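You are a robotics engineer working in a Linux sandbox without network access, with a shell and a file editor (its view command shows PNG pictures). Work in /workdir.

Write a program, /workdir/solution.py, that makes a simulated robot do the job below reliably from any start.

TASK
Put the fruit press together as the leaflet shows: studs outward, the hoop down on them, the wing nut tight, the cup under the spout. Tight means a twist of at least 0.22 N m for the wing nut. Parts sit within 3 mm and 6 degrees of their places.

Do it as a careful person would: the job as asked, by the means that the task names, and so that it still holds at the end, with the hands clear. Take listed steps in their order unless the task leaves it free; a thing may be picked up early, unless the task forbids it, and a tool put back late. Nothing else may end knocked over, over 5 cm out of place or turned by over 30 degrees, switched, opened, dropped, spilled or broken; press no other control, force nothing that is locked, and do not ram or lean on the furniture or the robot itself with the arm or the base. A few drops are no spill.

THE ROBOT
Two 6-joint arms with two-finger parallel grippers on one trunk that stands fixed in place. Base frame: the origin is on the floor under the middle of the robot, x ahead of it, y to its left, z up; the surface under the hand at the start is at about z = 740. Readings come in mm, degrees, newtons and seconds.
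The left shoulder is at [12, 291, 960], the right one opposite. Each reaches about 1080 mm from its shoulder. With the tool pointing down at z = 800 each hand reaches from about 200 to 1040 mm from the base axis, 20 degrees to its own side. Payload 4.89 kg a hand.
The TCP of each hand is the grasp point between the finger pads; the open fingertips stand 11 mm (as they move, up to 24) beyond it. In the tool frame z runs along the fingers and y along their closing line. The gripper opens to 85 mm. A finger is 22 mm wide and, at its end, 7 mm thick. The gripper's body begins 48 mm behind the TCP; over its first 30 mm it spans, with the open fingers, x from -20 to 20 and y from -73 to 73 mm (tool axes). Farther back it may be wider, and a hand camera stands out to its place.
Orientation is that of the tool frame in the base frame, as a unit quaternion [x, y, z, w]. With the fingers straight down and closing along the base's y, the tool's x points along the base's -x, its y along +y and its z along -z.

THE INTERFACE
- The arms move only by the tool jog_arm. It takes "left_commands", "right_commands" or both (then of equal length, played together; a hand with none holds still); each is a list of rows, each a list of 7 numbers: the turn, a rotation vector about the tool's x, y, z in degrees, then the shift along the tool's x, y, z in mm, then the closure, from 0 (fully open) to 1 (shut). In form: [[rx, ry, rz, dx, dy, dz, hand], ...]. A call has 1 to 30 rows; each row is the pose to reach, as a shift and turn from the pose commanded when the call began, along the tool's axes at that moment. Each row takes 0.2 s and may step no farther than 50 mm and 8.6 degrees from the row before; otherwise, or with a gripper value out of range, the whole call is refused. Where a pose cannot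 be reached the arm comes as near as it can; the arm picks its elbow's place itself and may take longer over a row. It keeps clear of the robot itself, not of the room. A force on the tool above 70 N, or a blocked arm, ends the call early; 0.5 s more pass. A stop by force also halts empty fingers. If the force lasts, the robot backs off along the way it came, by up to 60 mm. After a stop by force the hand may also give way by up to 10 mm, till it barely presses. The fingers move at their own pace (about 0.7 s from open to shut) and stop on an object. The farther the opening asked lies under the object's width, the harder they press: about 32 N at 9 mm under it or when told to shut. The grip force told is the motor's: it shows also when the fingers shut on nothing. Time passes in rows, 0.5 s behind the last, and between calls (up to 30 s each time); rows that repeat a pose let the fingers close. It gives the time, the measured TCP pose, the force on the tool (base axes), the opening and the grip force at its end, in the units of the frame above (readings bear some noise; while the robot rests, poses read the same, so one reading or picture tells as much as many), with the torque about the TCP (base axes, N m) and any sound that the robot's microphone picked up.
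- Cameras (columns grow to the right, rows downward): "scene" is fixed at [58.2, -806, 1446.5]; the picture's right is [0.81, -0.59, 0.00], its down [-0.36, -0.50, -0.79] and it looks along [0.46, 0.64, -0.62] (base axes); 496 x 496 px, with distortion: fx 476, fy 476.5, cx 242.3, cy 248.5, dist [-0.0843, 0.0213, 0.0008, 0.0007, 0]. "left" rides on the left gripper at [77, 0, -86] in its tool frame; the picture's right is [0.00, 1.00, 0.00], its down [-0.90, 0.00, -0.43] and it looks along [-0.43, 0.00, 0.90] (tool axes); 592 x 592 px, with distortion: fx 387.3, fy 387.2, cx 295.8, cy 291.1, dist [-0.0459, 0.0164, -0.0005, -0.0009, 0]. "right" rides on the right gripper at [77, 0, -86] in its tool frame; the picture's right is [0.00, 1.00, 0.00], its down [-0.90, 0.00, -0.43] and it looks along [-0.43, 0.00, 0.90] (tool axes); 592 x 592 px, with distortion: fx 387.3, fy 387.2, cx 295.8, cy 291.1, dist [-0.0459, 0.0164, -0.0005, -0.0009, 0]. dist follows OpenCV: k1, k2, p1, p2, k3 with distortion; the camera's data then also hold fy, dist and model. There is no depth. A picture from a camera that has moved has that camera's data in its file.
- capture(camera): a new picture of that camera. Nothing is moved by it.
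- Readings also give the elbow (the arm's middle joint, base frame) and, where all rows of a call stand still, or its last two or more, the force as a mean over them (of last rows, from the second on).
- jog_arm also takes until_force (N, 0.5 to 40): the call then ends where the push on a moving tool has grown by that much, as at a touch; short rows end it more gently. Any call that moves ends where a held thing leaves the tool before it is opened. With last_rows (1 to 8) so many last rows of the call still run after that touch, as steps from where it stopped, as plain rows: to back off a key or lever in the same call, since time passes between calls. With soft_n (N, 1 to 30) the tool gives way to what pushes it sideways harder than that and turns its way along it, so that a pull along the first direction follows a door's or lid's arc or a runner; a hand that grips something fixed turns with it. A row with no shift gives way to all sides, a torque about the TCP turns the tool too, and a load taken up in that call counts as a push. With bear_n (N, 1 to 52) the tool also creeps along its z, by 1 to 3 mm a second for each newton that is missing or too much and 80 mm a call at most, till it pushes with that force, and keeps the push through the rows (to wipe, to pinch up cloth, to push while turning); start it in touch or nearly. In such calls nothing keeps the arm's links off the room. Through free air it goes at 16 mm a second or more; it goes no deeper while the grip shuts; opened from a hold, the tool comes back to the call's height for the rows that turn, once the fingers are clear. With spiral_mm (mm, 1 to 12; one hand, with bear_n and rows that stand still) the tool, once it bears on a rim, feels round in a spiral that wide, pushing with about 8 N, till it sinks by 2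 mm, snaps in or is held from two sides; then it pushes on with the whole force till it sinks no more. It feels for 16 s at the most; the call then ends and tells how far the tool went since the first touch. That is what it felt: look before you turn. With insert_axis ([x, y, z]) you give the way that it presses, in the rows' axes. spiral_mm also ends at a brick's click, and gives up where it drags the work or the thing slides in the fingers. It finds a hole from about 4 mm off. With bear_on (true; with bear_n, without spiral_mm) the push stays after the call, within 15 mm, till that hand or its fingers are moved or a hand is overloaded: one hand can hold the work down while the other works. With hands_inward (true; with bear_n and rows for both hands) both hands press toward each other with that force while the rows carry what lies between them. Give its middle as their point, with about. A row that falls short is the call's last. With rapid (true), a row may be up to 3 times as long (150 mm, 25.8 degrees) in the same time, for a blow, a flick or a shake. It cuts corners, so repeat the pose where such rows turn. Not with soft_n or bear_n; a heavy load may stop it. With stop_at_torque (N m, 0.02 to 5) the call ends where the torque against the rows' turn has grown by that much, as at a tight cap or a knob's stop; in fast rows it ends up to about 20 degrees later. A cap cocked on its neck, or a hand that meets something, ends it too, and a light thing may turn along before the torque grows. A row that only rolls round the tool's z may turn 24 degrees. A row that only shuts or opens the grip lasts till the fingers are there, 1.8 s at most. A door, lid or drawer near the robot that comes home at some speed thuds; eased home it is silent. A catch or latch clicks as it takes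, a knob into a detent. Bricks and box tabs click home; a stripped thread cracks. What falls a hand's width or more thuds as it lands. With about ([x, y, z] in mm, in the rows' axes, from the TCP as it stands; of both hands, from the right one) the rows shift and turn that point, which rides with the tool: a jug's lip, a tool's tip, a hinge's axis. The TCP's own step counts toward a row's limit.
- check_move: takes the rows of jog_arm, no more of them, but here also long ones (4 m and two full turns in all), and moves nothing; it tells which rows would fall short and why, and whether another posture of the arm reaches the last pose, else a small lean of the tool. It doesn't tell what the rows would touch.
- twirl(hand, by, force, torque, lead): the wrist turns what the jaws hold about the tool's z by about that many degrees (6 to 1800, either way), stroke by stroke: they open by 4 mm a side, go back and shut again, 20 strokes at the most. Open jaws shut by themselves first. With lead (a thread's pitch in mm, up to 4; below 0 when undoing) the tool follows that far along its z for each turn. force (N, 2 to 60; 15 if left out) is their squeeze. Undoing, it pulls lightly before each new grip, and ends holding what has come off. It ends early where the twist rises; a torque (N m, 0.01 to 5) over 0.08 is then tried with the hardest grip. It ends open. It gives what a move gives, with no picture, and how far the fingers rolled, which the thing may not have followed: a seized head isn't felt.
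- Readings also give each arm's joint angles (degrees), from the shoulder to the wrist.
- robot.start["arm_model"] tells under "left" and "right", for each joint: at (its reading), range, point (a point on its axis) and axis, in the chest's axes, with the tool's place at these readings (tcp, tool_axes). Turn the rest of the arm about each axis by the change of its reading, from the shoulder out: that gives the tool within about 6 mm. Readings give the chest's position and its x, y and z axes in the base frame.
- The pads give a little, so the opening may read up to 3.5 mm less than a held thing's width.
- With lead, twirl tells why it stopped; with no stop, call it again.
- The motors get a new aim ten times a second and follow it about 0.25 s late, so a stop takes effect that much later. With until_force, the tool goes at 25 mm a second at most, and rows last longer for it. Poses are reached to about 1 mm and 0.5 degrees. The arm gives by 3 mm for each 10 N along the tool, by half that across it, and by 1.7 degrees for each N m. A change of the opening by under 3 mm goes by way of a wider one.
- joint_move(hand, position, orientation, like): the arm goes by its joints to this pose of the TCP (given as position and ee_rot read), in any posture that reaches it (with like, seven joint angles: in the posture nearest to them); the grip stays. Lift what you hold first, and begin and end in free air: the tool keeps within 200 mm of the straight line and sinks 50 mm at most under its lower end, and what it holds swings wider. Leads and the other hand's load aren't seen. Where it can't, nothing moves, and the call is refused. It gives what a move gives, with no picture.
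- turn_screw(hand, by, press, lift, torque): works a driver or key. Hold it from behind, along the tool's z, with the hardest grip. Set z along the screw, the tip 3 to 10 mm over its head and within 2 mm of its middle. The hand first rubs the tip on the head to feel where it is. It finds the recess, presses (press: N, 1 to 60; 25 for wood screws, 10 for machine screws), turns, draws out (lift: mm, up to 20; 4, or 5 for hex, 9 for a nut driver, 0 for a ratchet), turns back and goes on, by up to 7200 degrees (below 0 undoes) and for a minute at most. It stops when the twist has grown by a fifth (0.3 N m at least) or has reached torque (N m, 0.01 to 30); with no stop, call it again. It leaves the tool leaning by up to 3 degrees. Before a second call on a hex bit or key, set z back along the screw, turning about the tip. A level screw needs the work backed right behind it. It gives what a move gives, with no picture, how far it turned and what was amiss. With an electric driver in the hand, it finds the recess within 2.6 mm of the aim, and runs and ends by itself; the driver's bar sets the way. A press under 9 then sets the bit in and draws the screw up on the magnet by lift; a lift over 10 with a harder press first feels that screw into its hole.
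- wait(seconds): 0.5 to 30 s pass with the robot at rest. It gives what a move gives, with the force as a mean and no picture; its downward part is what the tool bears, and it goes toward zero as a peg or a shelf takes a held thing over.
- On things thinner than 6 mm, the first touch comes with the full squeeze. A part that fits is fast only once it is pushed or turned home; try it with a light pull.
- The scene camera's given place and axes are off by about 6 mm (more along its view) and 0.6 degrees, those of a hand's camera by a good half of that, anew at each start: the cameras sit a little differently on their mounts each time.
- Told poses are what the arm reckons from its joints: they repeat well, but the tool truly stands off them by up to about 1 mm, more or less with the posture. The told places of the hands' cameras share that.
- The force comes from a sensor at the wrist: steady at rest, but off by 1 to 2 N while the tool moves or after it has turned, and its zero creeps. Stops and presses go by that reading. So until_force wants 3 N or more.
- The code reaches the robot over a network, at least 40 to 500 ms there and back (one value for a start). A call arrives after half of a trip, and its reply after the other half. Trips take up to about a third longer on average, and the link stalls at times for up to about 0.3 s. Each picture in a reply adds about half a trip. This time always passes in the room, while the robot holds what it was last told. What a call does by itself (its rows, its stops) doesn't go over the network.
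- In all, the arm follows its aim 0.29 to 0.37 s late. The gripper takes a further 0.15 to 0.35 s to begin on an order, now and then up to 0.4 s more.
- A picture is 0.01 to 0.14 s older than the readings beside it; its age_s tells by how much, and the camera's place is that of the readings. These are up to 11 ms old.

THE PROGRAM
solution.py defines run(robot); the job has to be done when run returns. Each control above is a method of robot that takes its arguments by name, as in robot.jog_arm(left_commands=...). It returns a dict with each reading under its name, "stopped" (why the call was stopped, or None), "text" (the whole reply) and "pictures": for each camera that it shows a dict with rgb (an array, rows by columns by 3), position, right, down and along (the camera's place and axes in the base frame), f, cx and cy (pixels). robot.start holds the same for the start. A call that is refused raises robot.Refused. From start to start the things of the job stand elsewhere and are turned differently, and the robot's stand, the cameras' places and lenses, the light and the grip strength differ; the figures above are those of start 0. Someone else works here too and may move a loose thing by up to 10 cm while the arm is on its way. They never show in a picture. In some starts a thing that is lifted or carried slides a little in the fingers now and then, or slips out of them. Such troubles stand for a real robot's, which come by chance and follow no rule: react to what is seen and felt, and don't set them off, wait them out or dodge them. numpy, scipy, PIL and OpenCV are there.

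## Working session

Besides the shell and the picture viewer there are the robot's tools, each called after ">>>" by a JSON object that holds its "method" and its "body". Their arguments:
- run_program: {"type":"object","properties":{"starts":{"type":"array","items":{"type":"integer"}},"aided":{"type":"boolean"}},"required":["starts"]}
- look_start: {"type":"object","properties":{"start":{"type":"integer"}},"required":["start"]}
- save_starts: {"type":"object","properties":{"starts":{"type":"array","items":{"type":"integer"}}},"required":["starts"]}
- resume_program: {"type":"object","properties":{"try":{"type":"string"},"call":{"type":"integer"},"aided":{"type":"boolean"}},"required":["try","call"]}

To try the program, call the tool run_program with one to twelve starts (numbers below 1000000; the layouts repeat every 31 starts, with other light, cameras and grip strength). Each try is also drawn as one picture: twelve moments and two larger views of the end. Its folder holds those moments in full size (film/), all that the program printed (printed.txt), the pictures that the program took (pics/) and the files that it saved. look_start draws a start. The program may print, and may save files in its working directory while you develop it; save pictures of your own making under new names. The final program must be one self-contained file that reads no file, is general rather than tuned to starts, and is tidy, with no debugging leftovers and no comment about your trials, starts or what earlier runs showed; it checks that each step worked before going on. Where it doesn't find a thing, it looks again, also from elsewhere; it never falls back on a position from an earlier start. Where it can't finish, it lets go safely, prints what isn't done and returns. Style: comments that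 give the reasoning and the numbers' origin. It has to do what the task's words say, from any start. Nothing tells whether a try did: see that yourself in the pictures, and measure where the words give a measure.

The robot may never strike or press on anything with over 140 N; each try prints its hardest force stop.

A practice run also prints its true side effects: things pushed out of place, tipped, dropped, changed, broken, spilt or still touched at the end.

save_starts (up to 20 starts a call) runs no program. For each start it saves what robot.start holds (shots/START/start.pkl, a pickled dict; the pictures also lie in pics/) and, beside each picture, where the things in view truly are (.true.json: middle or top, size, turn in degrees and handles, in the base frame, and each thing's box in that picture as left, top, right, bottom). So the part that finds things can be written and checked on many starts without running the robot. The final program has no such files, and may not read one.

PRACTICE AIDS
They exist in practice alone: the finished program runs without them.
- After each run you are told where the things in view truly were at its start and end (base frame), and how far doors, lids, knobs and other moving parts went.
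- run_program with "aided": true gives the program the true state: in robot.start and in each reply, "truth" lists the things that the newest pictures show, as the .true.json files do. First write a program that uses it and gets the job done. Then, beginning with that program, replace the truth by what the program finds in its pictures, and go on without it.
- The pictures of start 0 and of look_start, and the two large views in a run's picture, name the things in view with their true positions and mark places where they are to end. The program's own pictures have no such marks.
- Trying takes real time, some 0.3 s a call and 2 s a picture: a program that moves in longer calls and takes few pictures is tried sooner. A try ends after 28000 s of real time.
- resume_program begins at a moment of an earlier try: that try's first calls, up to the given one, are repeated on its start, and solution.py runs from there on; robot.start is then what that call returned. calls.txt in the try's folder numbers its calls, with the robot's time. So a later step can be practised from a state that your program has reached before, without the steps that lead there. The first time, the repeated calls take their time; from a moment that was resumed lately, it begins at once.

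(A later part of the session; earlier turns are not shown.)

```bash
cd /workdir && cat src/c_view.py
```

```text
# --------------------------------------------------------------------------
# Pictures, and fitting shapes to them
# --------------------------------------------------------------------------

def ramp(value, low, high):
    return np.clip((value - low) / (high - low), 0, 1)


def lookup(image, pixels):
    """The image's values at the nearest pixels; its border stands for all outside."""
    columns = np.clip(pixels[..., 0] + 0.5, 0, image.shape[1] - 1).astype(int)
    rows = np.clip(pixels[..., 1] + 0.5, 0, image.shape[0] - 1).astype(int)
    return image[rows, columns]


class Camera:
    """What is learned about one camera: how it truly sits, and its colour cast."""

    play = (3, 3, 5, 0.3, 0.3, 0.3)  # how far it may sit off, from the robot's description

    def __init__(self):
        self.correction = np.eye(4)
        self.casts = []


class View:
    """One picture, freed of lens distortion, and the hand that hides a part of it."""

    play = (0.5, 0.5, 0.5, 0.06, 0.06, 0.06)  # how far the arm may stand off what it tells

    def __init__(self, picture, camera, hand=None):
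        self.correction = np.eye(4)
        self.camera, self.hand = camera, [hand] if hand else []
        self.told = shift(*picture["position"])
        axes = np.array([picture[k] for k in ("right", "down", "along")], float).T
        self.told[:3, :3] = Rotation.from_matrix(axes).as_matrix()
        self.lens = np.array([[picture["f"], 0, picture["cx"]],
                              [0, picture.get("fy", picture["f"]), picture["cy"]], [0, 0, 1]])
        raw = np.asarray(picture["rgb"], np.float32)
        maps = cv2.initUndistortRectifyMap(self.lens, np.array(picture.get("dist", [0] * 5), float),
                                           None, self.lens, raw.shape[1::-1], cv2.CV_32FC1)
        flat = cv2.remap(raw, *maps, cv2.INTER_CUBIC, borderMode=cv2.BORDER_REPLICATE)
        self.image = np.clip(cv2.GaussianBlur(flat, (0, 0), 0.7), 0, 255)
        self._likeness = {}
        # The table is grey and nearly all else is warmer, so the cooler pixels give the cast.
        logs = np.log(cv2.resize(self.image, (64, 64), interpolation=cv2.INTER_AREA).reshape(-1, 3) + 8)
        logs = logs[(logs.min(1) > np.log(70)) & (logs.max(1) < np.log(245))]
        logs = logs[abs(logs[:, 0] - logs[:, 2] - 0.1) < 0.25]
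        if len(logs) > 200 or not camera.casts:
            camera.casts.append(np.percentile(np.vstack([logs[:, :1] - logs, [0, 0, 0]]), 35, axis=0))

    @property
    def pose(self):
        return self.told @ self.camera.correction @ self.correction

    @property
    def eye(self):
        return self.pose[:3, 3]

    @property
    def matrix(self):
        return self.lens @ inverse(self.pose)[:3]

    def project(self, points):
        """Pixels and depths of base-frame points."""
        rays = apply(self.matrix, points)
        return rays[..., :2] / np.maximum(rays[..., 2:], 1e-3), rays[..., 2]

    def likeness(self, colour):
        """For each pixel, from 0 to 1, whether it can be of that colour."""
        if colour not in self._likeness:
            smooth = cv2.GaussianBlur(self.image, (0, 0), 0.8)
            logs = np.log(smooth + 8)
            _, red, warm = np.moveaxis(logs[..., :1] - logs - np.median(self.camera.casts, axis=0), 2, 0)
            if colour == "wood":  # brass too, and whatever glare has bleached
                like = ramp(warm, 0.14, 0.28) * ramp(red - 0.68 * warm, 0.1, 0)
                like = np.maximum(like, ramp(smooth[..., 1], 225, 245))
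            elif colour == "red":
                like = ramp(red - 0.62 * warm, 0.08, 0.16)
            else:
                like = ramp(abs(warm), 0.2, 0.12) * ramp(smooth[..., 1], 25, 45)
            self._likeness[colour] = like.astype(np.float32)
        return self._likeness[colour]

    def grain(self):
        """Direction of the nearest edge at each pixel, as a vector at twice its angle."""
        logs = np.log(self.image + 25)
        dx, dy = (cv2.Sobel(logs, -1, i, 1 - i) / 8 for i in (1, 0))
        xx, yy, xy = (cv2.GaussianBlur((a * b).sum(2), (0, 0), 1.3) for a, b in ((dx, dx), (dy, dy), (dx, dy)))
        return np.dstack([xx - yy, 2 * xy]) / (xx + yy + 0.03 ** 2)[..., None]

    def cover(self, bodies):
        """For each pixel, the depth beyond which the hand or the bodies hide everything."""
        depth = np.full(self.image.shape[:2], 5000.0, np.float32)
        patches = [self.project(apply(body.pose, hull)) for body in self.hand + bodies for hull in body.shape.hulls]
        for pixels, depths in sorted(patches, key=lambda patch: -patch[1].max()):
            if depths.min() > 1:
                cv2.fillConvexPoly(depth, cv2.convexHull(np.round(pixels).astype(np.int32)), depths.max())
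        depth[:2] = depth[-2:] = depth[:, :2] = depth[:, -2:] = 0
        return depth

    def shows(self, points, bodies=()):
        """Which points are in the picture, hidden neither by the hand nor by the bodies."""
        pixels, depths = self.project(points)
        free = (depths > 20) & np.all((pixels > 5) & (pixels < np.array(self.image.shape[1::-1]) - 6), 1)
        eye = self.eye
        rays = unit(points - eye)
        for body, margin in [(b, 1.0) for b in self.hand] + [(b, 0.5) for b in bodies]:
            to_body = body.centre - eye
            if free.any() and np.min(to_body @ to_body - (rays @ to_body) ** 2) < (body.shape.radius + 3) ** 2:
                back = inverse(body.pose)
                free[free] = ~body.shape.hides(apply(back, eye), apply(back, points[free]), margin)
        return free


class Match:
    """A body's edges in one picture, each sample with the steps in colour found across it."""

    def __init__(self, view, body, others, reach):
        self.view, self.body = view, body
        shape = body.shape
        eye = apply(inverse(body.pose), view.eye)
        facing, inward = shape.facing(eye)
        which = np.flatnonzero(facing)
        which = which[view.shows(apply(body.pose, shape.points[which]), [b for b in others if b is not body])]
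        self.which = which = which[~shape.hides(eye, shape.points[which], -0.15)]
        if len(which) == 0:
            return
        self.pixels = view.project(self.points())[0]
        along = view.project(apply(body.pose, shape.points[which] + shape.tangents[which]))[0] - self.pixels
        # An edge that points at the camera is short in the picture and counts less.
        self.lengths = np.minimum(norm(along) * shape.spacing / 2.5, 1)
        along = unit(along)
        self.across = along[:, ::-1] * [1, -1]
        steps = np.arange(-reach - 1, reach + 1.01, 0.5)
        line = self.pixels[:, None] + steps[:, None] * self.across[:, None]
        strips = [cv2.remap(view.image, (line + k * along[:, None]).astype(np.float32), None,
                            cv2.INTER_CUBIC, borderMode=cv2.BORDER_REPLICATE) for k in (-1.5, 0, 1.5)]
        profile = sum(strips) / 3
        change = profile[:, 2:] - profile[:, :-2]
        slope = norm(change)
        before, here, after = slope[:, :-2], slope[:, 1:-1], slope[:, 2:]
        # A step that runs some other way changes along the edge as well.
        skew = norm(strips[2] - strips[0])[:, 2:-2] / 2
        contrast = np.maximum(here - skew, 0) / (norm(profile[:, 2:-2]) + 40)
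        strength = ((here > before) & (here >= after)) * contrast ** 2 / (contrast ** 2 + 0.025 ** 2)
        strength *= ~shape.ridge[which, None] | (change[:, 1:-1].sum(2) > 0)
        if body.colour:
            inside = line[:, 2:-2] + 1.5 * (inward[which, None] * self.across)[:, None]
            strength *= 0.25 + 0.75 * lookup(view.likeness(body.colour), inside)
        offset = steps[2:-2] + np.clip(0.25 * (before - after) / np.minimum(before - 2 * here + after, -1e-6), -1, 1)
        self.profile = cv2.GaussianBlur(cv2.dilate(strength, np.ones((1, 3))), (7, 1), 1.2) * self.lengths[:, None]
        best = np.argsort(-strength, 1)[:, :5]
        self.offsets, self.strengths = np.take_along_axis(offset, best, 1), np.take_along_axis(strength, best, 1)

    def points(self):
        return apply(self.body.pose, self.body.shape.points[self.which])

    def residuals(self, width):
        """Pixels from each sample to its likeliest step, and that step's weight."""
        moved = np.sum((self.view.project(self.points())[0] - self.pixels) * self.across, 1)
        left = self.offsets - moved[:, None]
        weights = self.strengths * np.exp(-0.5 * (left / width) ** 2)
        best = np.arange(len(left)), weights.argmax(1)
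        return left[best], weights[best] * self.lengths

    def slopes(self, frame):
        """Pixels by which the samples move for a small twist of `frame`."""
        matrix, points = self.view.matrix, self.points()
        pixels, depths = self.view.project(points)
        pull = np.c_[self.across, -np.sum(self.across * pixels, 1)] / depths[:, None] @ matrix[:, :3] @ frame[:3, :3]
        return np.c_[pull, np.radians(np.cross(apply(inverse(frame), points), pull))]


def matches(body, views, others, reach):
    return [m for m in (Match(view, body, others, reach) for view in views) if len(m.which)]


# How far a pose may be off before it is fitted: shifts along, then turns about x, y and z.
STANDING = (8, 8, 0.02, 0.01, 0.01, 10)
ROUND = (8, 8, 0.02, 0.01, 0.01, 0.01)
ANYHOW = (8, 8, 8, 10, 10, 10)
EDGE_NOISE = 1.5  # pixels; more than a sample's own, since neighbours err together
DICE = np.random.default_rng(0).normal(size=(600, 6)) * np.linspace(0, 1, 600)[:, None] ** 0.3


def hunt(found, frame, play, reach):
    """The small motion that puts most samples on steps, by trial: descent gets caught on parallel edges."""
    slopes = np.vstack([match.slopes(frame) for match in found])
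    every = len(slopes) // 500 + 1
    slopes, profile = slopes[::every], np.vstack([match.profile for match in found])[::every]
    rows, middle = np.arange(len(slopes)), profile.shape[1] // 2
    best = np.zeros((6, 6))
    for pixels in (reach / 3, reach / 5, reach / 9, reach / 16):
        scatter = np.linalg.inv(slopes.T @ slopes / len(slopes) / pixels ** 2 + np.diag(1 / np.square(play)))
        steps = np.tile(best, (len(DICE) // 6, 1)) + DICE @ np.linalg.cholesky(scatter).T
        steps = np.vstack([best, steps])
        columns = np.clip(2 * steps @ slopes.T + middle + 0.5, 0, 2 * middle).astype(int)
        best = steps[np.argsort(norm(steps / play) ** 2 - profile[rows, columns].sum(1))[:6]]
    return best[0]


def fit(bodies, views, others, play, reaches, frame=None, adjust=()):
    """Move the bodies, and the cameras and views in `adjust`, till the edges match the pictures.

    `play` is in the axes of `frame`, or of the base at each body's centre.
    `reaches` tell, round by round, within how many pixels edges are sought.
    """
    frames = [shift(*body.centre) if frame is None else frame for body in bodies]
    starts = [body.pose for body in bodies]
    stiffness = (EDGE_NOISE / np.ravel([play] * len(bodies) + [each.play for each in adjust])) ** 2
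    state = np.array([np.zeros(6)] * len(bodies) + [untwist(each.correction) for each in adjust])

    def update():
        for body, axes, start, step in zip(bodies, frames, starts, state):
            body.pose = axes @ twist(step) @ inverse(axes) @ start
        for each, step in zip(adjust, state[len(bodies):]):
            each.correction = twist(step)

    for reach in reaches:
        found = [(i, m) for i, body in enumerate(bodies) for m in matches(body, views, others, reach)]
        if reach > 4 and len(state) == 1 and found:
            state += hunt([match for _, match in found], frames[0], play, reach)
            update()
            reach = 4
        for width in (reach / 2, reach / 3, reach / 4):
            normal, right = np.diag(stiffness), -stiffness * state.ravel()
            for i, match in found:
                left, weight = match.residuals(width)
                owners = [len(bodies) + k for k, each in enumerate(adjust) if each in (match.view, match.view.camera)]
                slopes = np.hstack([match.slopes(frames[i])] + [-match.slopes(match.view.pose) for _ in owners])
                where = np.ravel([6 * k + np.arange(6) for k in [i] + owners])
                normal[np.ix_(where, where)] += slopes.T @ (slopes * weight[:, None])
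                right[where] += slopes.T @ (weight * left)
            state += np.linalg.solve(normal, right).reshape(-1, 6)
            update()


def support(body, views, others):
    """The share of the body's visible edges that the pictures confirm."""
    found = matches(body, views, others, 3)
    return sum(m.residuals(1.2)[1].sum() for m in found) / (sum(m.lengths.sum() for m in found) + 5)


def stud_evidence(stave, view, others):
    """From -1 to 1: whether the picture shows a stud where this pose has it.

    The grain runs along a stave, so only the stud differs from what lies
    11 mm above and below it; and brass is yellower than the wood.
    """
    spots = STUD + 1.7 * np.array(list(itertools.product((-1, 0, 1), repeat=3)))
    seen = view.shows(apply(stave.pose, spots), [b for b in others if b is not stave] + [Body(PLANK, stave.pose)])
    if seen.mean() < 0.45:
        return 0.0
    logs = np.log([lookup(view.image, view.project(apply(stave.pose, spots[seen] + k * Z))[0]) + 10
                   for k in (0, -11, 11)])
    warm = lookup(view.likeness("wood"), view.project(apply(stave.pose, spots[seen]))[0])
    contrast = np.mean(norm(logs[0] - logs[1:]).min(0) * warm)
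    yellow = logs @ [-1, 2, -1]
    yellower = (yellow[0] - yellow[1:]).min(0).mean()
    return min(1, ramp(contrast, 0.12, 0.45) + ramp(yellower, 0, 0.05) + ramp(yellow[0].mean(), 0.15, 0.28) - 1)
```

```bash
cd /workdir && cat src/d_find.py src/e_arm.py
```

```text
# --------------------------------------------------------------------------
# Finding things: colour says where a thing can be, edge directions rank the
# poses there, and the best of these are fitted and must be well confirmed.
# --------------------------------------------------------------------------

GRID = 4.0  # mm; about three pixels from a viewing distance
SEEN = 0.4  # share of confirmed edges; a true pose has 0.5 to 0.8, chance under 0.3


def yaws(kind, rest=np.eye(4)):
    """The rest turned about the vertical, in steps that move its ends by about 7 mm."""
    fold = kind.fold if abs(rest[2, 2]) > 0.999 else 1
    if fold == 0:
        return [rest]
    reach = norm(apply(rest, kind.shape.corners - kind.shape.centre)[:, :2]).max()
    count = int(np.ceil(2 * np.pi * reach / 7.5 / fold))
    return [turn(Z, 360 / fold * k / count) @ rest for k in range(count)]


def colour_share(views, covers, colour, low, cells, farthest=800):
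    """For each cell of a grid, the share of the pictures that show the colour there."""
    nx, ny, nz = cells
    votes, voters = np.zeros((2, nz, nx, ny), np.float32)
    rows, columns = np.ogrid[:nx, :ny]
    for view, cover in zip(views, covers):
        both = np.dstack([cv2.dilate(view.likeness(colour), np.ones((5, 5))), cover])
        matrix = view.matrix
        for k in range(nz):
            warp = np.c_[GRID * matrix[:, 1], GRID * matrix[:, 0], apply(matrix, low + GRID * k * Z)]
            layer = cv2.warpPerspective(both, warp, (ny, nx), flags=cv2.INTER_NEAREST | cv2.WARP_INVERSE_MAP)
            depth = warp[2, 0] * columns + warp[2, 1] * rows + warp[2, 2]
            sees = (depth > 40) & (depth < np.minimum(layer[..., 1], farthest))
            votes[k] += sees * layer[..., 0]
            voters[k] += sees
    return np.moveaxis(votes / (voters + 0.05), 0, 2)


def plan_view(views, colour, height, farthest):
    """The colour's share on a level plane over all that the arms reach, and that plane's corner."""
    low = np.array([0, -1100, height])
    cells = int(1400 / GRID), int(2200 / GRID), 1
    return colour_share(views, [view.cover([]) for view in views], colour, low, cells, farthest)[..., 0], low


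def table_top(views):
    """The room over the table: its edges are where most rows and columns of the grey area end."""
    share, low = plan_view(views, "grey", TABLE, 900)
    bare = cv2.morphologyEx(np.uint8(share > 0.6), cv2.MORPH_OPEN, np.ones((3, 3)))
    labels = cv2.connectedComponents(bare)[1]
    sizes = np.bincount(labels.ravel(), bare.ravel())
    top = sizes[labels] >= 0.5 * sizes.max()
    edges = []
    for axis, area in enumerate((top, top.T)):
        area = area[:, area.any(0)]
        first, last = (np.convolve(np.bincount(a.argmax(0), minlength=3), (1, 2, 1), "same").argmax() for a in (area, area[::-1]))
        edges += [low[axis] + GRID * first, low[axis] + GRID * (len(area) - 1 - last)]
    return Body(Shape(200).box(*edges, TABLE - 100, TABLE + 400).finish(), np.eye(4))


def best_poses(views, covers, kind, rotation, places, count=30):
    """The best poses among the places, by how well edges in the pictures run along the thing's."""
    shape = kind.shape
    points, tangents, side_a, side_b = (apply(rotation, v[kind.edges]).astype(np.float32) for v in
                                        (shape.points, shape.tangents, shape.side_a, shape.side_b))
    total, seen = np.zeros((2, len(places)))
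    for view, cover in zip(views, covers):
        pixels, depths = view.project(places + points.mean(0))
        size = view.lens[0, 0] * shape.radius / 2 / np.maximum(depths, 1)
        inside = np.all(abs(pixels - view.lens[:2, 2]) < view.lens[:2, 2] + size[:, None], 1)
        live = np.flatnonzero(inside & (depths > 60) & (total + 5 > 0.3 * seen))
        if len(live) == 0:
            continue
        matrix = view.matrix.astype(np.float32)
        ahead = tangents @ matrix[:, :3].T
        for batch in np.array_split(live, len(live) // 2000 + 1):
            to_eye = (view.eye - places[batch]).astype(np.float32)
            rays = apply(matrix, places[batch].astype(np.float32))[:, None] + points @ matrix[:, :3].T
            pixels = rays[..., :2] / np.maximum(rays[..., 2:], 1)
            visible = (rays[..., 2] < lookup(cover, pixels)) & (
                (to_eye @ side_a.T > np.sum(points * side_a, 1)) | (to_eye @ side_b.T > np.sum(points * side_b, 1)))
            dx, dy = (ahead[:, k] - pixels[..., k] * ahead[:, 2] for k in (0, 1))
            grain = lookup(view.grain, pixels)
            along = (grain[..., 0] * (dy * dy - dx * dx) - 2 * grain[..., 1] * dx * dy) / (dx * dx + dy * dy + 1)
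            total[batch] += np.sum(along * visible, 1)
            seen[batch] += visible.sum(1)
    score = total / (seen + 40)
    best = []
    while len(best) < count and len(score) and score.max() > 0.12:
        place = places[score.argmax()]
        best.append((score.max(), shift(*place) @ rotation))
        score[norm(places - place) < 2.5 * GRID] = 0
    return best


class Search:
    """Looks for things within a box over the table, in a set of pictures."""

    def __init__(self, views, known, low, high, table):
        self.views, self.known, self.table = views, list(known), table
        self.low = np.array(low, float)
        self.cells = np.ceil((np.array(high) - self.low) / GRID).astype(int) + 1
        self.covers = [view.cover(self.known) for view in views]
        self.wood = colour_share(self.views, self.covers, "wood", self.low, self.cells)
        self.explain(self.known)

    def explain(self, bodies):
        """Known things take up their room, hide what is behind, and their edges speak for nothing else."""
        cells = np.argwhere(self.wood > 0.3)
        points = self.low + GRID * cells
        taken = self.table.distance(points, 50) > 25
        for body in bodies:
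            taken |= body.distance(points, 1) < 0.1
        self.wood[tuple(cells[taken].T)] = 0
        for view, cover in zip(self.views, self.covers):
            np.minimum(cover, view.cover(bodies), out=cover)
            for match in (m for body in bodies for m in matches(body, [view], self.known, 2)):
                step = 0.65 * match.body.shape.spacing * match.body.shape.tangents[match.which] @ match.body.pose[:3, :3].T
                ends = view.project(np.stack([match.points() - step, match.points() + step], 1))[0]
                cv2.polylines(cover, list(np.round(ends).astype(np.int32)), False, 0, 3)

    def confirmed(self, thing):
        """Whether two pictures or more show the thing's edges, and in all directions: rails alone won't do."""
        shown, due, witnesses = np.zeros((3, 3)), np.eye(3), 0
        for match in matches(thing, best_views(thing, self.views), self.known, 3):
            slopes, weights = match.slopes(np.eye(4))[:, :3], match.residuals(1.2)[1]
            shown += slopes.T @ (slopes * weights[:, None])
            due += slopes.T @ (slopes * match.lengths[:, None])
            witnesses += weights.sum() > 0.3 * match.lengths.sum() + 5
        weakest = np.linalg.eigvals(np.linalg.solve(due, shown)).real.min()
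        return witnesses > 1 and (weakest > 0.3 or thing.kind in (LEAFLET, RACK))

    def places(self, kind, rotation, level):
        """Where the thing can be, turned that way and standing on that level."""
        height = level - apply(rotation, kind.shape.corners)[:, 2].min()
        if kind.colour is None:
            places = np.r_[self.low[:2], height] + GRID * np.argwhere(np.ones((*self.cells[:2], 1)))
            return places[self.table.distance(places, 50) < 0]
        skin = apply(rotation, kind.skin)
        layer = max(0, int(round((height + skin[0, 2] - self.low[2]) / GRID)))
        places = np.r_[self.low[:2] - skin[0, :2], height] + GRID * np.argwhere(self.wood[:, :, layer:layer + 1] > 0.45)
        lack = np.zeros(len(places))
        for n, point in enumerate(skin):
            cell = np.clip(np.round((places + point - self.low) / GRID).astype(int), 0, self.cells - 1)
            lack += 1 - self.wood[tuple(cell.T)]
            keep = lack < 0.7 + 0.17 * n
            places, lack = places[keep], lack[keep]
        return places

    def find(self, kind, count, rotations, levels, play=STANDING):
        """Up to `count` well confirmed things that run into nothing."""
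        ranked = [each for rotation in rotations for level in levels
                  for each in best_poses(self.views, self.covers, kind, rotation, self.places(kind, rotation, level))]
        tried, spots = [], []
        for _, pose in sorted(ranked, key=lambda each: -each[0])[:1500]:
            thing = Thing(kind, pose)
            if sum(norm(thing.centre - spot) < 20 for spot in spots) < 3 and self.free(thing, 5):
                spots.append(thing.centre)
                settle(thing, self.views, self.known, play, (7, 3))
                tried.append(thing)
                if len(tried) >= 4 * count + 5:
                    break
        found = []
        for thing in sorted(tried, key=lambda each: -each.support):
            if len(found) < count and thing.support > SEEN and self.free(thing, 3) and self.confirmed(thing):
                found.append(thing)
                self.known.append(thing)
                self.explain([thing])
        return found

    def free(self, thing, slack):
        """Whether the thing can be there: within nothing, and borne by something."""
        if thing.bottom < TABLE - slack or self.table.distance(thing.centre[None], 50)[0] > 20:
            return False
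        if any(thing.clearance(other, 0) < -slack or norm(thing.centre - other.centre) < 8 for other in self.known):
            return False
        return thing.bottom < TABLE + 2 * slack or any(o.distance(thing.cloud, 9).min() < 2 * slack for o in self.known)

    def standing(self, kind, count):
        return self.find(kind, count, yaws(kind), (TABLE, TABLE + 10) if kind is STAVE else (TABLE,))

    def fallen(self, kind, count, levels):
        """Things in any other attitude: lying flat, and failing that, propped on something."""
        found = []
        for tilts, spins in kind.tumbles:
            if len(found) < count:
                rests = [turn(X, tilt) @ turn(Z, spin) for tilt in tilts for spin in spins]
                rotations = [rotation for rest in rests for rotation in yaws(kind, rest)]
                found += self.find(kind, count - len(found), rotations, levels, ANYHOW)
        return found


def best_views(body, views, count=5):
    """The pictures that show most of the body, and from closest."""
    points = body.cloud[::len(body.shape.cloud) // 20]
    worth = [view.shows(points).mean() / norm(view.eye - body.centre) for view in views]
    return [views[i] for i in np.argsort(worth)[::-1][:count] if worth[i] > 0.3 * max(worth)]


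def settle(thing, views, others, play, reaches, frame=None):
    """Fit the thing to the pictures; of a stave, try all four ways round."""
    views = best_views(thing, views)
    fit([thing], views, others, play, reaches, frame)
    thing.support = support(thing, views, others)
    if thing.kind in (PLAIN, HOOP) and thing.pose[2, 2] < 0:  # these are the same either way up
        thing.pose = thing.pose @ about(thing.shape.centre, turn(Y, 180))
    if thing.kind is STAVE and thing.support > 0.25:
        first, results = thing.pose, []
        for k, flip in enumerate(STAVE_FLIPS):
            thing.pose = first @ flip
            if k:
                fit([thing], views, others, play, (5, 3), frame)
            share = support(thing, views, others)
            # Earlier evidence speaks for the way it was; and a stud cannot be in the table.
            merit = (10 * share + sum(stud_evidence(thing, view, others) for view in views)
                     + (k == 0) * min(thing.lead, 3) - 0.5 * max(0, TABLE - 1.5 - thing.bottom))
            results.append((merit, share, thing.pose))
        results.sort(key=lambda each: -each[0])
        _, thing.support, thing.pose = results[0]
        thing.lead = results[0][0] - results[1][0]


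def red_disc(views):
    """Where the pictures show most of a red disc as big as the tray, and how much of it."""
    red, low = plan_view(views, "red", TABLE + TRAY_FLOOR + 6, 3000)
    disc = cv2.getStructuringElement(cv2.MORPH_ELLIPSE, (int(220 / GRID),) * 2).astype(np.float32)
    share = cv2.filter2D(red, -1, disc / disc.sum(), borderType=cv2.BORDER_CONSTANT)
    best = np.argwhere(share >= share.max() - 0.02).mean(0)
    return low + GRID * np.r_[best, 0], share.max()


def press_poses(views, near, reach):
    """The likeliest poses of the press within reach of a point."""
    covers = [view.cover([]) for view in views]
    steps = np.arange(-reach, reach + 1, GRID)
    places = np.array([(near[0] + x, near[1] + y, TABLE) for x in steps for y in steps])
    ranked = [each for rotation in yaws(PRESS) for each in best_poses(views, covers, PRESS, rotation, places, 2)]
    return [pose for _, pose in sorted(ranked, key=lambda each: -each[0])[:5]]


def press_in(view, near):
    """The press as one picture shows it, or None."""
    tried = [Thing(PRESS, pose) for pose in press_poses([view], near, 32)]
    for press in tried:
        settle(press, [view], [], (8, 8, 8, 0.6, 0.6, 10), (10, 6, 3))
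    return max((press for press in tried if press.support > SEEN), key=lambda press: press.support, default=None)


def calibrate(sightings):
    """One pose of the press, and the cameras' mounts, that explain how each picture shows it.

    A mount's error turns with the hand and the press does not, so pictures
    from several sides tell them apart.
    """
    views = [view for view, _ in sightings]
    adjust = with_cameras(views)
    plays = np.ravel([STANDING] + [each.play for each in adjust])
    points = PRESS.shape.points[PRESS.edges]
    seen = np.array([view.project(apply(press.pose, points))[0] for view, press in sightings])
    start = upright(sightings[0][1].pose)
    press = Thing(PRESS, start)

    def misfit(steps):
        press.pose = start @ twist(steps[:6])
        for each, step in zip(adjust, steps[6:].reshape(-1, 6)):
            each.correction = twist(step)
        errors = [view.project(apply(press.pose, points))[0] for view in views] - seen
        return np.r_[errors.ravel() / EDGE_NOISE, steps / plays]

    misfit(least_squares(misfit, 0 * plays, x_scale=plays).x)
    fit([press], views, [], STANDING, (4, 3), adjust=adjust)
    return press


def with_cameras(views):
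    return list({view.camera: None for view in views}) + views
# --------------------------------------------------------------------------
# The arms
# --------------------------------------------------------------------------

DOWN = turn(Y, 180)  # the fingers straight down, closing along y
OPEN = 85.0
CAMERA_AT = np.array([77.0, 0, -86])
# Link lengths, read from robot.start["arm_model"].
UPPER_ARM, FOREARM, WRIST_OFFSET, WRIST_LINK, TOOL_LENGTH = 425.0, 392.2, 134.0, 100.0, 242.0
LINK_RADIUS = 68.0  # balls this big, around the joints, hold all of the forearm and the wrist
ROW, ROW_TURN = 45.0, 8.0  # a little under what one row may step
TOUCH = 4.0  # N; the force reads up to 2 N off while the tool moves


def line(start, end, step=ROW, degrees=ROW_TURN):
    """Poses along the straight way, without the first."""
    distance, turned = gap(start, end)
    count = int(max(distance / step, turned / degrees)) + 1
    change = rotvec(inverse(start) @ end)
    return [shift(*(end - start)[:3, 3] * k / count) @ start @ turn(change, k / count) for k in range(1, count + 1)]


class Arm:
    """One arm with its hand and camera: what it reaches, and its simplest moves."""

    def __init__(self, robot, name):
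        self.robot, self.name = robot, name
        self.side = 1 if name == "left" else -1
        self.base = np.add(robot.start["chest position"], robot.start["arm_model"][name]["point"][0])
        self.camera = Camera()
        self.bias, self.pictures = np.zeros(3), 0  # the tool's reading is up to 1 mm off the camera's told place
        self.read(robot.start)
        self.opening = min(self.width, OPEN)  # the width last asked for
        self.load = self.hold = None  # the thing it holds, and its pose in the tool frame

    def read(self, reply):
        self.pose = shift(*self.bias + reply[self.name + "_position"])
        self.pose[:3, :3] = Rotation.from_quat(reply[self.name + "_ee_rot"]).as_matrix()
        self.width = reply[self.name + "_width"]
        self.force, self.torque = (np.array(reply[f"{self.name}_wrist_{k}"]) for k in ("force", "torque"))
        self.stopped = reply["stopped"]

    def posture(self, pose):
        """The arm's pan, its wrist's reach and height, and the hand's pitch, lean and roll."""
        wrist = pose[:3, 3] - TOOL_LENGTH * pose[:3, 2] - self.base
        out = np.sqrt(max(wrist[0] ** 2 + wrist[1] ** 2 - WRIST_OFFSET ** 2, 1.0))
        pan = heading(wrist) + self.side * np.degrees(np.arctan2(WRIST_OFFSET, out))
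        axes = turn(Z, -pan) @ pose @ DOWN
        pitch, roll = np.arctan2(axes[0, 2], axes[2, 2]), np.arctan2(axes[1, 0], axes[1, 1])
        lean = -np.arcsin(np.clip(axes[1, 2], -1, 1))
        return np.array([pan, out - WRIST_LINK * np.cos(pitch), wrist[2] + WRIST_LINK * np.sin(pitch),
                         *np.degrees([pitch, lean, roll])])

    def tool(self, posture):
        pan, out, up, pitch, lean, roll = posture
        return (shift(*self.base) @ turn(Z, pan) @ shift(out, -self.side * WRIST_OFFSET, up) @ turn(Y, pitch)
                @ shift(WRIST_LINK) @ turn(X, lean) @ turn(Z, roll) @ DOWN @ shift(z=TOOL_LENGTH))

    def slack(self, pose):
        """How far, in mm or degrees, the pose lies within the joints' ranges."""
        pan, out, up, pitch, lean, roll = self.posture(pose)
        stretch = np.hypot(out, up)
        return min(UPPER_ARM + FOREARM - 4 - stretch, stretch - 172, out - 40, 173 - abs(roll),
                   120 - abs(pan), 75 - abs(lean), 100 - abs(pitch + 20))

    def joints(self, pose):
        """Points along the forearm and the wrist; the elbow is always up."""
        pan, out, up, pitch, _, _ = self.posture(pose)
        stretch = np.hypot(out, up)
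        cosine = (UPPER_ARM ** 2 + stretch ** 2 - FOREARM ** 2) / (2 * UPPER_ARM * stretch)
        rise = np.arctan2(up, out) + np.arccos(np.clip(cosine, -1, 1))
        forearm = np.linspace(UPPER_ARM * np.array([np.cos(rise), 0, np.sin(rise)]), (out, 0, up), 6)
        wrist = [(out, -self.side * WRIST_OFFSET * k, up) for k in (0.5, 1)]
        return np.vstack([apply(shift(*self.base) @ turn(Z, pan), np.vstack([forearm, wrist])),
                          apply(pose, -TOOL_LENGTH * Z)])

    def sweep(self, start, end):
        """Poses from start to end that change the posture evenly, so that no joint meets its stop."""
        first, last = self.posture(start), self.posture(end)
        for count in itertools.count(len(line(start, end))):
            poses = [self.tool(posture) for posture in np.linspace(first, last, count + 1)]
            if all(distance < ROW and turned < ROW_TURN for distance, turned in map(gap, poses, poses[1:])):
                return poses[1:]

    def jog(self, poses, **options):
        """Play the poses as rows, and tell whether the hand got to the last.

        Rows count from the pose last commanded, but are reckoned here from the
        one measured: so each call makes up for the error of the one before.
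        """
        closure = 1 - self.opening / OPEN
        for first in range(0, len(poses), 21):  # so few rows turn by less than 180 degrees
            batch = poses[first:first + 21]
            steps = [inverse(self.pose) @ pose for pose in batch + batch[-1:]]
            rows = [np.r_[rotvec(step), step[:3, 3], closure].round(4).tolist() for step in steps]
            self.read(self.robot.jog_arm(**{self.name + "_commands": rows}, **options))
            if self.load:
                self.load.pose = self.pose @ self.hold
            distance, turned = gap(self.pose, batch[-1])
            if self.stopped or distance > 12 or turned > 3:
                return False
        return True

    def follow(self, poses, **options):
        if not self.jog(poses, **options):
            raise Trouble(f"the {self.name} arm stopped short: {self.stopped}")

    def move(self, pose, step=ROW, **options):
        self.follow(line(self.pose, pose, step), **options)

    def fingers(self, opening):
        self.opening = float(np.clip(opening, 0, OPEN))
        self.read(self.robot.jog_arm(**{self.name + "_commands": [[0] * 6 + [1 - self.opening / OPEN]]}))

    @property
    def gripping(self):
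        return self.width > self.opening + 1.2

    def hand(self, pose=None):
        return Body(hand_shape(round(self.width)), self.pose if pose is None else pose)

    def look(self):
        picture = self.robot.capture(camera=self.name)["pictures"][self.name]
        self.pictures += 1
        change = (picture["position"] - apply(self.pose, CAMERA_AT)) / self.pictures
        self.bias, self.pose = self.bias + change, shift(*change) @ self.pose
        return View(picture, self.camera, self.hand())
```

```bash
cd /workdir && cat src/f_bench.py src/g_plan.py
```

```text
# --------------------------------------------------------------------------
# The bench: what is known to be where, and how to get about and look
# --------------------------------------------------------------------------

LOOSE = (HOOP, PLATE, CUP, RACK, BOARD, PLAIN, NOTCHED, STAVE, NUT)  # the least mistakable first
MARGIN = 18.0  # mm kept from everything on a long move; it ends up to 3 mm off and rounds its corners
# Where to look, from the spindle, and with which yaw and pitch: the table's
# front half is seen about three times over, from different sides.
SURVEY = [(-190, 40, -40, 22), (-150, 260, -100, 28), (70, 260, -25, 20), (50, 460, 25, 20),
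          (-140, 400, 90, 28), (-170, 470, 0, 15), (-170, 230, 15, 15),
          (-190, -140, -20, 15), (70, -300, 25, 18), (60, -500, -25, 18), (-100, -380, -80, 25), (-170, -460, 10, 15)]


def viewpoint(target, distance, yaw, pitch):
    """The tool's pose that shows the target a little above the open fingers."""
    return (shift(*target) @ turn(Z, yaw) @ turn(Y, -pitch) @ shift(z=distance) @ turn(Y, 15) @ DOWN
            @ shift(*-CAMERA_AT))


class Bench:
    def __init__(self, robot):
        self.robot = robot
        self.arms = [Arm(robot, name) for name in HANDS]
        self.things = []
        self.table = self.press = None
        self.middle = np.zeros(3)  # where the press roughly is
        self.rounds = self.surveys = 0

    def all(self, kind):
        return [thing for thing in self.things if thing.kind is kind]

    def loose(self, kind):
        return [thing for thing in self.all(kind) if not thing.seat]

    def other(self, arm):
        return self.arms[arm is self.arms[0]]

    # ---- getting about

    def clearance(self, arm, pose, bodies, ignore=None, limit=MARGIN):
        """How far the bodies, and the arm with its tool at the pose, stay from the things and the walls."""
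        joints = arm.joints(pose)
        idle = self.other(arm)
        gaps = [limit, joints[:, 2].min() - LINK_RADIUS - TABLE,
                norm(joints[:, None] - idle.joints(idle.pose)).min() - 2 * LINK_RADIUS]
        if self.table:  # a wall may stand right behind the table, and 100 mm beside it
            low, high = self.table.shape.corners.min(0), self.table.shape.corners.max(0)
            wrist = joints[-4:]
            gaps.append(np.min([high[0] - wrist[:, 0], high[1] + 95 - wrist[:, 1], wrist[:, 1] - low[1] + 95]) - LINK_RADIUS)
        for thing in self.things + [idle.hand()]:
            if thing is not ignore:
                gaps += [body.clearance(thing, limit) for body in bodies]
                near = joints[thing.distance(joints, LINK_RADIUS + limit) < LINK_RADIUS + limit]
                gaps += [norm(thing.cloud - joint).min() - LINK_RADIUS for joint in near]
        return min(gaps)

    def roomy(self, arm, pose):
        """Whether the arm, with what it holds, can pass through the pose at speed."""
        bodies = [Body(hand_shape(OPEN, 0), pose)]
        if arm.load:
            bodies = [arm.hand(pose), Body(arm.load.shape, pose @ arm.hold)]
        return (arm.slack(pose) > 0 and min(body.bottom for body in bodies) > TABLE + MARGIN
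                and self.clearance(arm, pose, bodies, arm.load) >= MARGIN)

    def raised(self, arm, pose, height):
        """The pose lifted to the height, leaning toward the shoulder if it is out of reach otherwise."""
        pose = shift(z=max(0, height - pose[2, 3])) @ pose
        across = unit(np.cross(pose[:3, 3] - arm.base, Z))
        leaning = (about(pose[:3, 3], turn(across, lean)) @ pose for lean in range(0, 25, 2))
        return next((each for each in leaning if arm.slack(each) > 0), pose)

    def route(self, arm, goal):
        """Poses that lead up, across as low as there is room, and down to the goal."""
        start = arm.pose
        low = min(start[2, 3], goal[2, 3])
        for height in np.arange(low, TABLE + 480, 20):
            first, last = (self.raised(arm, pose, height) for pose in (start, goal))
            across = arm.sweep(first, last)
            halfway = [line(a, b, gap(a, b)[0] * 0.6 + 0.01)[0] for a, b in zip([first] + across, across)]
            if all(self.roomy(arm, pose) for pose in halfway + across[:-1]):
                up = line(start, first, 25) + [first] if gap(start, first)[0] > 1 else []
                down = [last] + line(last, goal, 25) if gap(last, goal)[0] > 1 else []
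                return up + across, down
        raise Trouble(f"no free way for the {arm.name} arm")

    def travel(self, arm, goal):
        """Go to the goal through free air. One arm works at a time; the other waits aside."""
        self.park(self.other(arm))
        for poses in self.route(arm, goal):
            arm.follow(poses)

    def park(self, arm):
        aside = shift(400, self.middle[1] / 2 + 520 * arm.side, TABLE + 360) @ DOWN
        if gap(arm.pose, aside)[0] > 40:
            for poses in self.route(arm, aside):
                arm.follow(poses)

    # ---- looking

    def look_at(self, arm, target, distance, yaw, pitch):
        """A picture of the target, from as near the wished direction as the arm can get."""
        def direction(turned, pitched):
            return (turn(Z, turned) @ turn(Y, -pitched))[:3, 2]

        def misfit(option):
            farther, turned, pitched = option
            return angle(direction(yaw, pitch), direction(turned, pitched)) + 0.15 * abs(turned - yaw) + abs(farther - distance) / 10

        options = itertools.product(distance * np.array([1, 0.85, 1.2]), yaw + np.arange(-180, 180, 10), range(5, 56, 5))
        for option in sorted(options, key=misfit):
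            pose = viewpoint(target, *option)
            if arm.slack(pose) > 8 and self.roomy(arm, pose):
                arm.opening = OPEN
                self.travel(arm, pose)
                return arm.look()
        raise Trouble("no viewpoint is in reach")

    def arm_for(self, point):
        return self.arms[int(point[1] < self.middle[1])]

    def find_press(self):
        """Find the press by its red tray, and learn from it how the hands' cameras truly sit."""
        scene, views, sightings = Camera(), [], []
        for attempt in range(3):
            overview = [View(self.robot.capture(camera="scene")["pictures"]["scene"], scene)]
            self.middle = red_disc(overview + [arm.look() for arm in self.arms])[0]
            for arm in self.arms[::-1]:
                for yaw, pitch in ((70, 35), (0, 12), (-90, 30)):
                    views.append(self.look_at(arm, self.middle, 330 + 60 * attempt, arm.side * yaw, pitch))
                    sightings.append((views[-1], press_in(views[-1], red_disc(views[-1:])[0])))
            sightings = [(view, press) for view, press in sightings if press]
            # Someone may have moved it meanwhile: only what agrees with the last sighting counts.
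            sightings = [(view, press) for view, press in sightings if np.all(np.less(gap(press.pose, sightings[-1][1].pose), (18, 3)))]
            if all(sum(view.camera is arm.camera for view, _ in sightings) > 1 for arm in self.arms):
                self.press = calibrate(sightings)
                self.things.append(self.press)
                return [view for view, _ in sightings]
        raise Trouble("the press is not to be seen")

    def move_press(self, pose):
        change = pose @ inverse(self.press.pose)
        for thing in self.things:
            if thing.seat or thing is self.press:
                thing.pose = change @ thing.pose

    def sight_press(self, views):
        """Fit the press to the pictures, and tell whether they show it. The fit takes up the arm's own error too."""
        seen = Thing(PRESS, upright(self.press.pose))
        others = [thing for thing in self.things if thing is not self.press]
        fit([seen], views, others, (4, 4, 0.7, 0.12, 0.12, 3), (8, 4, 3))
        share = support(seen, views, others)
        note("  press", untwist(inverse(self.press.pose) @ seen.pose), share)
        if share > SEEN:
            self.move_press(seen.pose)
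        return share > SEEN

    def follow_press(self):
        """Find the press again after it has been moved."""
        views, before = self.look_around(self.press.centre, 430), self.press.pose
        for pose in [before] + press_poses(views, before[:3, 3], 130):
            self.move_press(pose)
            if self.sight_press(views):
                return
        self.move_press(before)

    def look_around(self, point, distance):
        """Three pictures of a point, from other sides each time."""
        arm = self.arm_for(point)
        self.rounds += 1
        first = wrap(25 * self.rounds, 70)
        return [self.look_at(arm, point, distance, first + arm.side * yaw, pitch) for yaw, pitch in ((-80, 35), (0, 15), (80, 35))]

    def survey(self):
        """Pictures of the whole table, from other sides each time."""
        views = []
        for k, (x, y, yaw, pitch) in enumerate(SURVEY):
            target = self.press.pose[:3, 3] + (x, y, 25)
            yaw += wrap(50 * self.surveys, 170) * (-1) ** k
            views.append(self.look_at(self.arm_for(target), target, 450 - 70 * (self.surveys % 2), yaw, pitch))
        self.surveys += 1
        return views

    def explore(self):
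        views = self.find_press() + self.survey()
        fit([self.press], views, [], STANDING, (6, 4, 3), adjust=with_cameras(views))
        self.table = table_top(views)
        # The leaflet stands behind the press and faces the robot.
        spindle = self.press.pose[:3, 3]
        behind = Search(views, self.things, spindle + (100, -240, 0), spindle + (320, 240, 0), self.table)
        self.things += behind.find(LEAFLET, 1, [turn(Z, yaw) for yaw in np.arange(-24, 24.1, 1.5)], [TABLE])
        self.gather(views, spindle, 900)
        kit = [thing for thing in self.things if thing.kind is not LEAFLET]
        fit(kit, views, kit, STANDING, (4, 3), adjust=with_cameras(views))
        if self.missing():
            self.gather(views + self.survey(), spindle, 900)

    def missing(self):
        return [(kind, kind.count - len(self.all(kind))) for kind in LOOSE if kind.count > len(self.all(kind))]

    def gather(self, views, point, reach):
        """Search the pictures, within reach of a point, for the things that are missing."""
        corners = self.table.shape.corners[:, :2]
        low = np.maximum(point[:2] - reach, corners.min(0) - 24)
        high = np.minimum(point[:2] + reach, corners.max(0))
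        search = Search(views, self.things, (*low, TABLE + 2), (*np.maximum(low, high), TABLE + 200), self.table)
        n = len(self.things)
        for kind, count in self.missing():
            self.things += search.standing(kind, count)
        for kind, count in self.missing():
            self.things += search.fallen(kind, count, (TABLE, TABLE + 10))
        note("gather", [(t.kind.name, t.centre.round(), t.pose[2, :3].round(2), round(float(t.support), 2)) for t in self.things[n:] if n > 5 or t.pose[2, 2] < 0.99], "missing", [(k.name, c) for k, c in self.missing()])

    def in_sight(self, thing, view):
        """Whether the picture must show the thing well, if it is where it is thought to be."""
        points = thing.cloud[::len(thing.shape.cloud) // 30]
        return (norm(view.eye - thing.centre) < 600
                and view.shows(points, [other for other in self.things if other is not thing]).mean() > 0.6)

    def verify(self, views):
        """Fit the loose things that two pictures must show, and forget those that are gone."""
        for thing in [thing for kind in LOOSE for thing in self.loose(kind)]:
            good = [view for view in views if self.in_sight(thing, view)]
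            if len(good) > 1:
                settle(thing, good, self.things, STANDING if thing.stands else ANYHOW, (8, 4, 3))
                if thing.support < SEEN:
                    note("gone", thing.kind.name, thing.centre, thing.support)
                    self.things.remove(thing)

    def take_stock(self, point, distance=340):
        """Look again around a point: at what is known there, and for what is missing."""
        views = self.look_around(point, distance)
        self.verify(views)
        if self.missing():
            self.gather(views, point, 240)

    def take_stock_of_all(self):
        views = self.look_around(self.press.centre, 380) + self.survey()
        self.verify(views)
        self.gather(views, self.press.centre, 900)
# --------------------------------------------------------------------------
# Choosing a part, a hand and a grip
# --------------------------------------------------------------------------

Grip = collections.namedtuple("Grip", "frame width cost")  # the tool's pose in the part's frame
End = collections.namedtuple("End", "cost thing pose opening")  # one end of a move; the pose is the part's
Move = collections.namedtuple("Move", "cost arm grip pick place")

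# For each kind: the axis along which it can be pinched, its width there, and places for the fingertips.
BLOCK_PINCHES = [(X, 24, [(0, y, z) for y in (0, 22, -22, 34, -34, 44, -44) for z in (16.5, 21)]),
                 (Z, 34, [(x, y, 17) for x in (0, 4, -4) for y in (42, -42)])]
PINCHES = {
    BOARD: [(X, 29.4, [(0, y, z) for y in (30, 34) for z in (16, 19, 21.5, 23.5)]),
            (Y, 15.1, [(x, 29.85, z) for x in (0, 8, -8, 46.5, -46.5) for z in (16, 19, 21.5, 23.5)])],
    NOTCHED: BLOCK_PINCHES,
    PLAIN: BLOCK_PINCHES,
    PLATE: [(Y, 32, [(0, 0, 8), (0, 0, 11), (0, 0, 13.5)])],
    STAVE: [(Y, 9.8, [(0, 0, 79), (0, 0, 86)]), (X, 31.4, [(0, y, 80) for y in (0, 2.4, -2.4, 4.6, -4.6)])],
    HOOP: [(Y, 3, [(0, 89.1, 2.5), (7.8, 89.1, 10.3), (-7.8, 89.1, 10.3)])],
    NUT: [(Y, 24.6, [(0, 0, 4), (0, 0, 8)])],
    CUP: [(Y, 54.5, [(0, 0, 15)])],
}
# Attitudes to put a part down in, the best first: from each, one move leads to one before it.
RESTS = {STAVE: [np.eye(4), turn(X, 90), turn(Y, 90)], NOTCHED: [np.eye(4), turn(X, 90)], PLAIN: [np.eye(4), turn(X, 90)]}
UNCROWDED = 4.5  # the least that Planner.crowding gives
PAD = np.array(list(itertools.product(np.linspace(-10, 10, 9), np.arange(-36, 0, 2.5))))


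@functools.lru_cache(None)
def grips(kind):
    """All pinches from all sides; a small patch under the pads, or one far off the middle, costs more."""
    part, found = Body(kind.shape, np.eye(4)), []
    for axis, width, tips in PINCHES[kind]:
        for tip, tilt in itertools.product(tips, range(0, 360, 15)):
            frame = shift(*tip) @ swing(Y, axis) @ turn(Y, tilt)
            patch = PAD[part.distance(apply(frame, np.insert(PAD, 1, width / 2, 1)), 1) < 0.8]
            frame = frame @ shift(z=-fingertip(width))
            if len(patch) > 5:
                lever = abs((tip - part.centre) @ axis) / (np.ptp(patch @ frame[2, [0, 2]]) + 1)
                cost = 40 / norm(patch.std(0)) + norm((tip - part.centre)[:2]) / 15 + lever ** 2 / 1.5
                found += [Grip(each, width, cost) for each in (frame, frame @ turn(Z, 180))
                          if part.clearance(Body(hand_shape(round(width + 7)), each), 2) > 1.2]
    return found


def alike(kind, pose):
    """The poses in which a thing is just the same."""
    return [pose @ turn(Z, yaw) for yaw in np.arange(0, 360, 360 / (kind.fold or 20))]


def away(tool):
    """The steepest way for the open fingers to leave what is between them."""
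    return unit(Z - tool[2, 1] * tool[:3, 1])


class Planner:
    def __init__(self, bench):
        self.bench = bench
        self.failures = collections.Counter()  # by arm and grip, so that a retry goes another way

    @staticmethod
    def strain(arm, tool):
        """What it costs the arm to work at a pose: it is best upright, looking down, and well within its ranges."""
        if tool[2, 2] > -0.45:
            return np.inf
        slack = min(arm.slack(tool), arm.slack(shift(z=50) @ tool))
        far = max(0, arm.side * (arm.base[1] - tool[1, 3])) / 200
        slant = (angle(tool[:3, 2], -Z) / 15) ** 2 + (angle(tool[:3, :3] @ CAMERA_AT, Z) / 50) ** 3
        return slant + 60 / slack + far if slack > 5 else np.inf

    def crowding(self, arm, grip, tool, thing, gaps):
        """What the things around cost a hand that opens by one of the gaps, and the best opening."""
        best = np.inf, 0
        for side_gap in gaps:
            opening = min(round(grip.width + 2 * side_gap), OPEN)
            hand = Body(hand_shape(opening, round(grip.width)), tool)
            above = [Body(hand_shape(opening), shift(*k * away(tool)) @ tool) for k in (25, 55)]
            if hand.bottom > TABLE + 1:
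                room = self.bench.clearance(arm, tool, [hand] + above, thing, 12)
                if room > 1.2:
                    best = min(best, (30 / room + 2 * gaps[0] / side_gap, opening))
                if room > side_gap:
                    break
        return best

    def best_end(self, arm, grip, options, gaps, budget):
        """The cheapest of (strain, thing, pose), if one costs less than the budget."""
        best = None
        for strain, thing, pose in options:
            if strain + UNCROWDED < budget:
                crowding, opening = self.crowding(arm, grip, pose @ grip.frame, thing, gaps)
                if strain + crowding < budget:
                    budget, best = strain + crowding, End(strain + crowding, thing, pose, opening)
        return best

    def best_move(self, things, goals):
        """The cheapest way for one hand to take one of the things to one of the goals, or None."""
        kind = things[0].kind
        picks = [(thing, pose) for thing in things for pose in alike(kind, thing.pose)]
        places = [(things[0] if len(things) == 1 else None, pose) for goal in goals for pose in alike(kind, goal)]
        candidates = []
        for arm, grip in itertools.product(self.bench.arms, grips(kind)):
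            ends = []
            for options in (places, picks):
                ends.append(sorted(((self.strain(arm, pose @ grip.frame), thing, pose) for thing, pose in options),
                                   key=lambda each: each[0]))
                if ends[-1][0][0] == np.inf:
                    break
            else:
                own = grip.cost + 12 * self.failures[arm, id(grip)]
                candidates.append((own + ends[0][0][0] + ends[1][0][0], own, arm, grip, *ends))
        # Clearances take long to reckon, so they are found only for what may still turn out best.
        best, least = None, 1000.0
        for bound, own, arm, grip, place_options, pick_options in sorted(candidates, key=lambda each: each[0]):
            if bound + 2 * UNCROWDED > least:
                break
            place = self.best_end(arm, grip, place_options, (4, 2), least - own - pick_options[0][0] - UNCROWDED)
            pick = place and self.best_end(arm, grip, pick_options, (10, 4.5), least - own - place.cost)
            if pick:
                least = own + pick.cost + place.cost
                best = Move(least, arm, grip, pick, place)
        return best

    def free_spots(self, thing, count=4):
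        """Places on the table with room for the thing and a slanted hand, near the press but apart."""
        bench = self.bench
        low, high = bench.table.shape.corners.min(0), bench.table.shape.corners.max(0)
        edge = thing.shape.radius + 30
        spots = np.array([(x, y, TABLE) for x in np.arange(low[0] + edge, bench.press.pose[0, 3] + 150, 25)
                          for y in np.arange(low[1] + 200, high[1] - 200, 25)])
        taken = np.vstack([other.cloud[::5, :2] for other in bench.things if other is not thing])
        room = np.array([norm(taken - spot[:2]).min() for spot in spots]) - thing.shape.radius
        merit = np.where(room > 15, 5 * np.minimum(room, 70) - norm(spots - bench.press.pose[:3, 3] + 100 * X), -np.inf)
        found = []
        while len(found) < count and merit.max() > -np.inf:
            found.append(spots[merit.argmax()])
            merit[norm(spots - found[-1]) < 150] = -np.inf
        return found

    def move_aside(self, thing):
        """A move that puts the thing on a free spot, as nearly upright as a grip allows, or None."""
        spots = self.free_spots(thing)
        for rest in RESTS.get(thing.kind, [np.eye(4)]):
            rest = shift(*-apply(rest, thing.shape.centre)[:2], -Body(thing.shape, rest).bottom) @ rest
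            turns = range(0, 360 // thing.kind.fold, 30) if thing.kind.fold else (0,)
            move = self.best_move([thing], [shift(*spot) @ turn(Z, yaw) @ rest for spot in spots for yaw in turns])
            if move:
                return move
        return None
```

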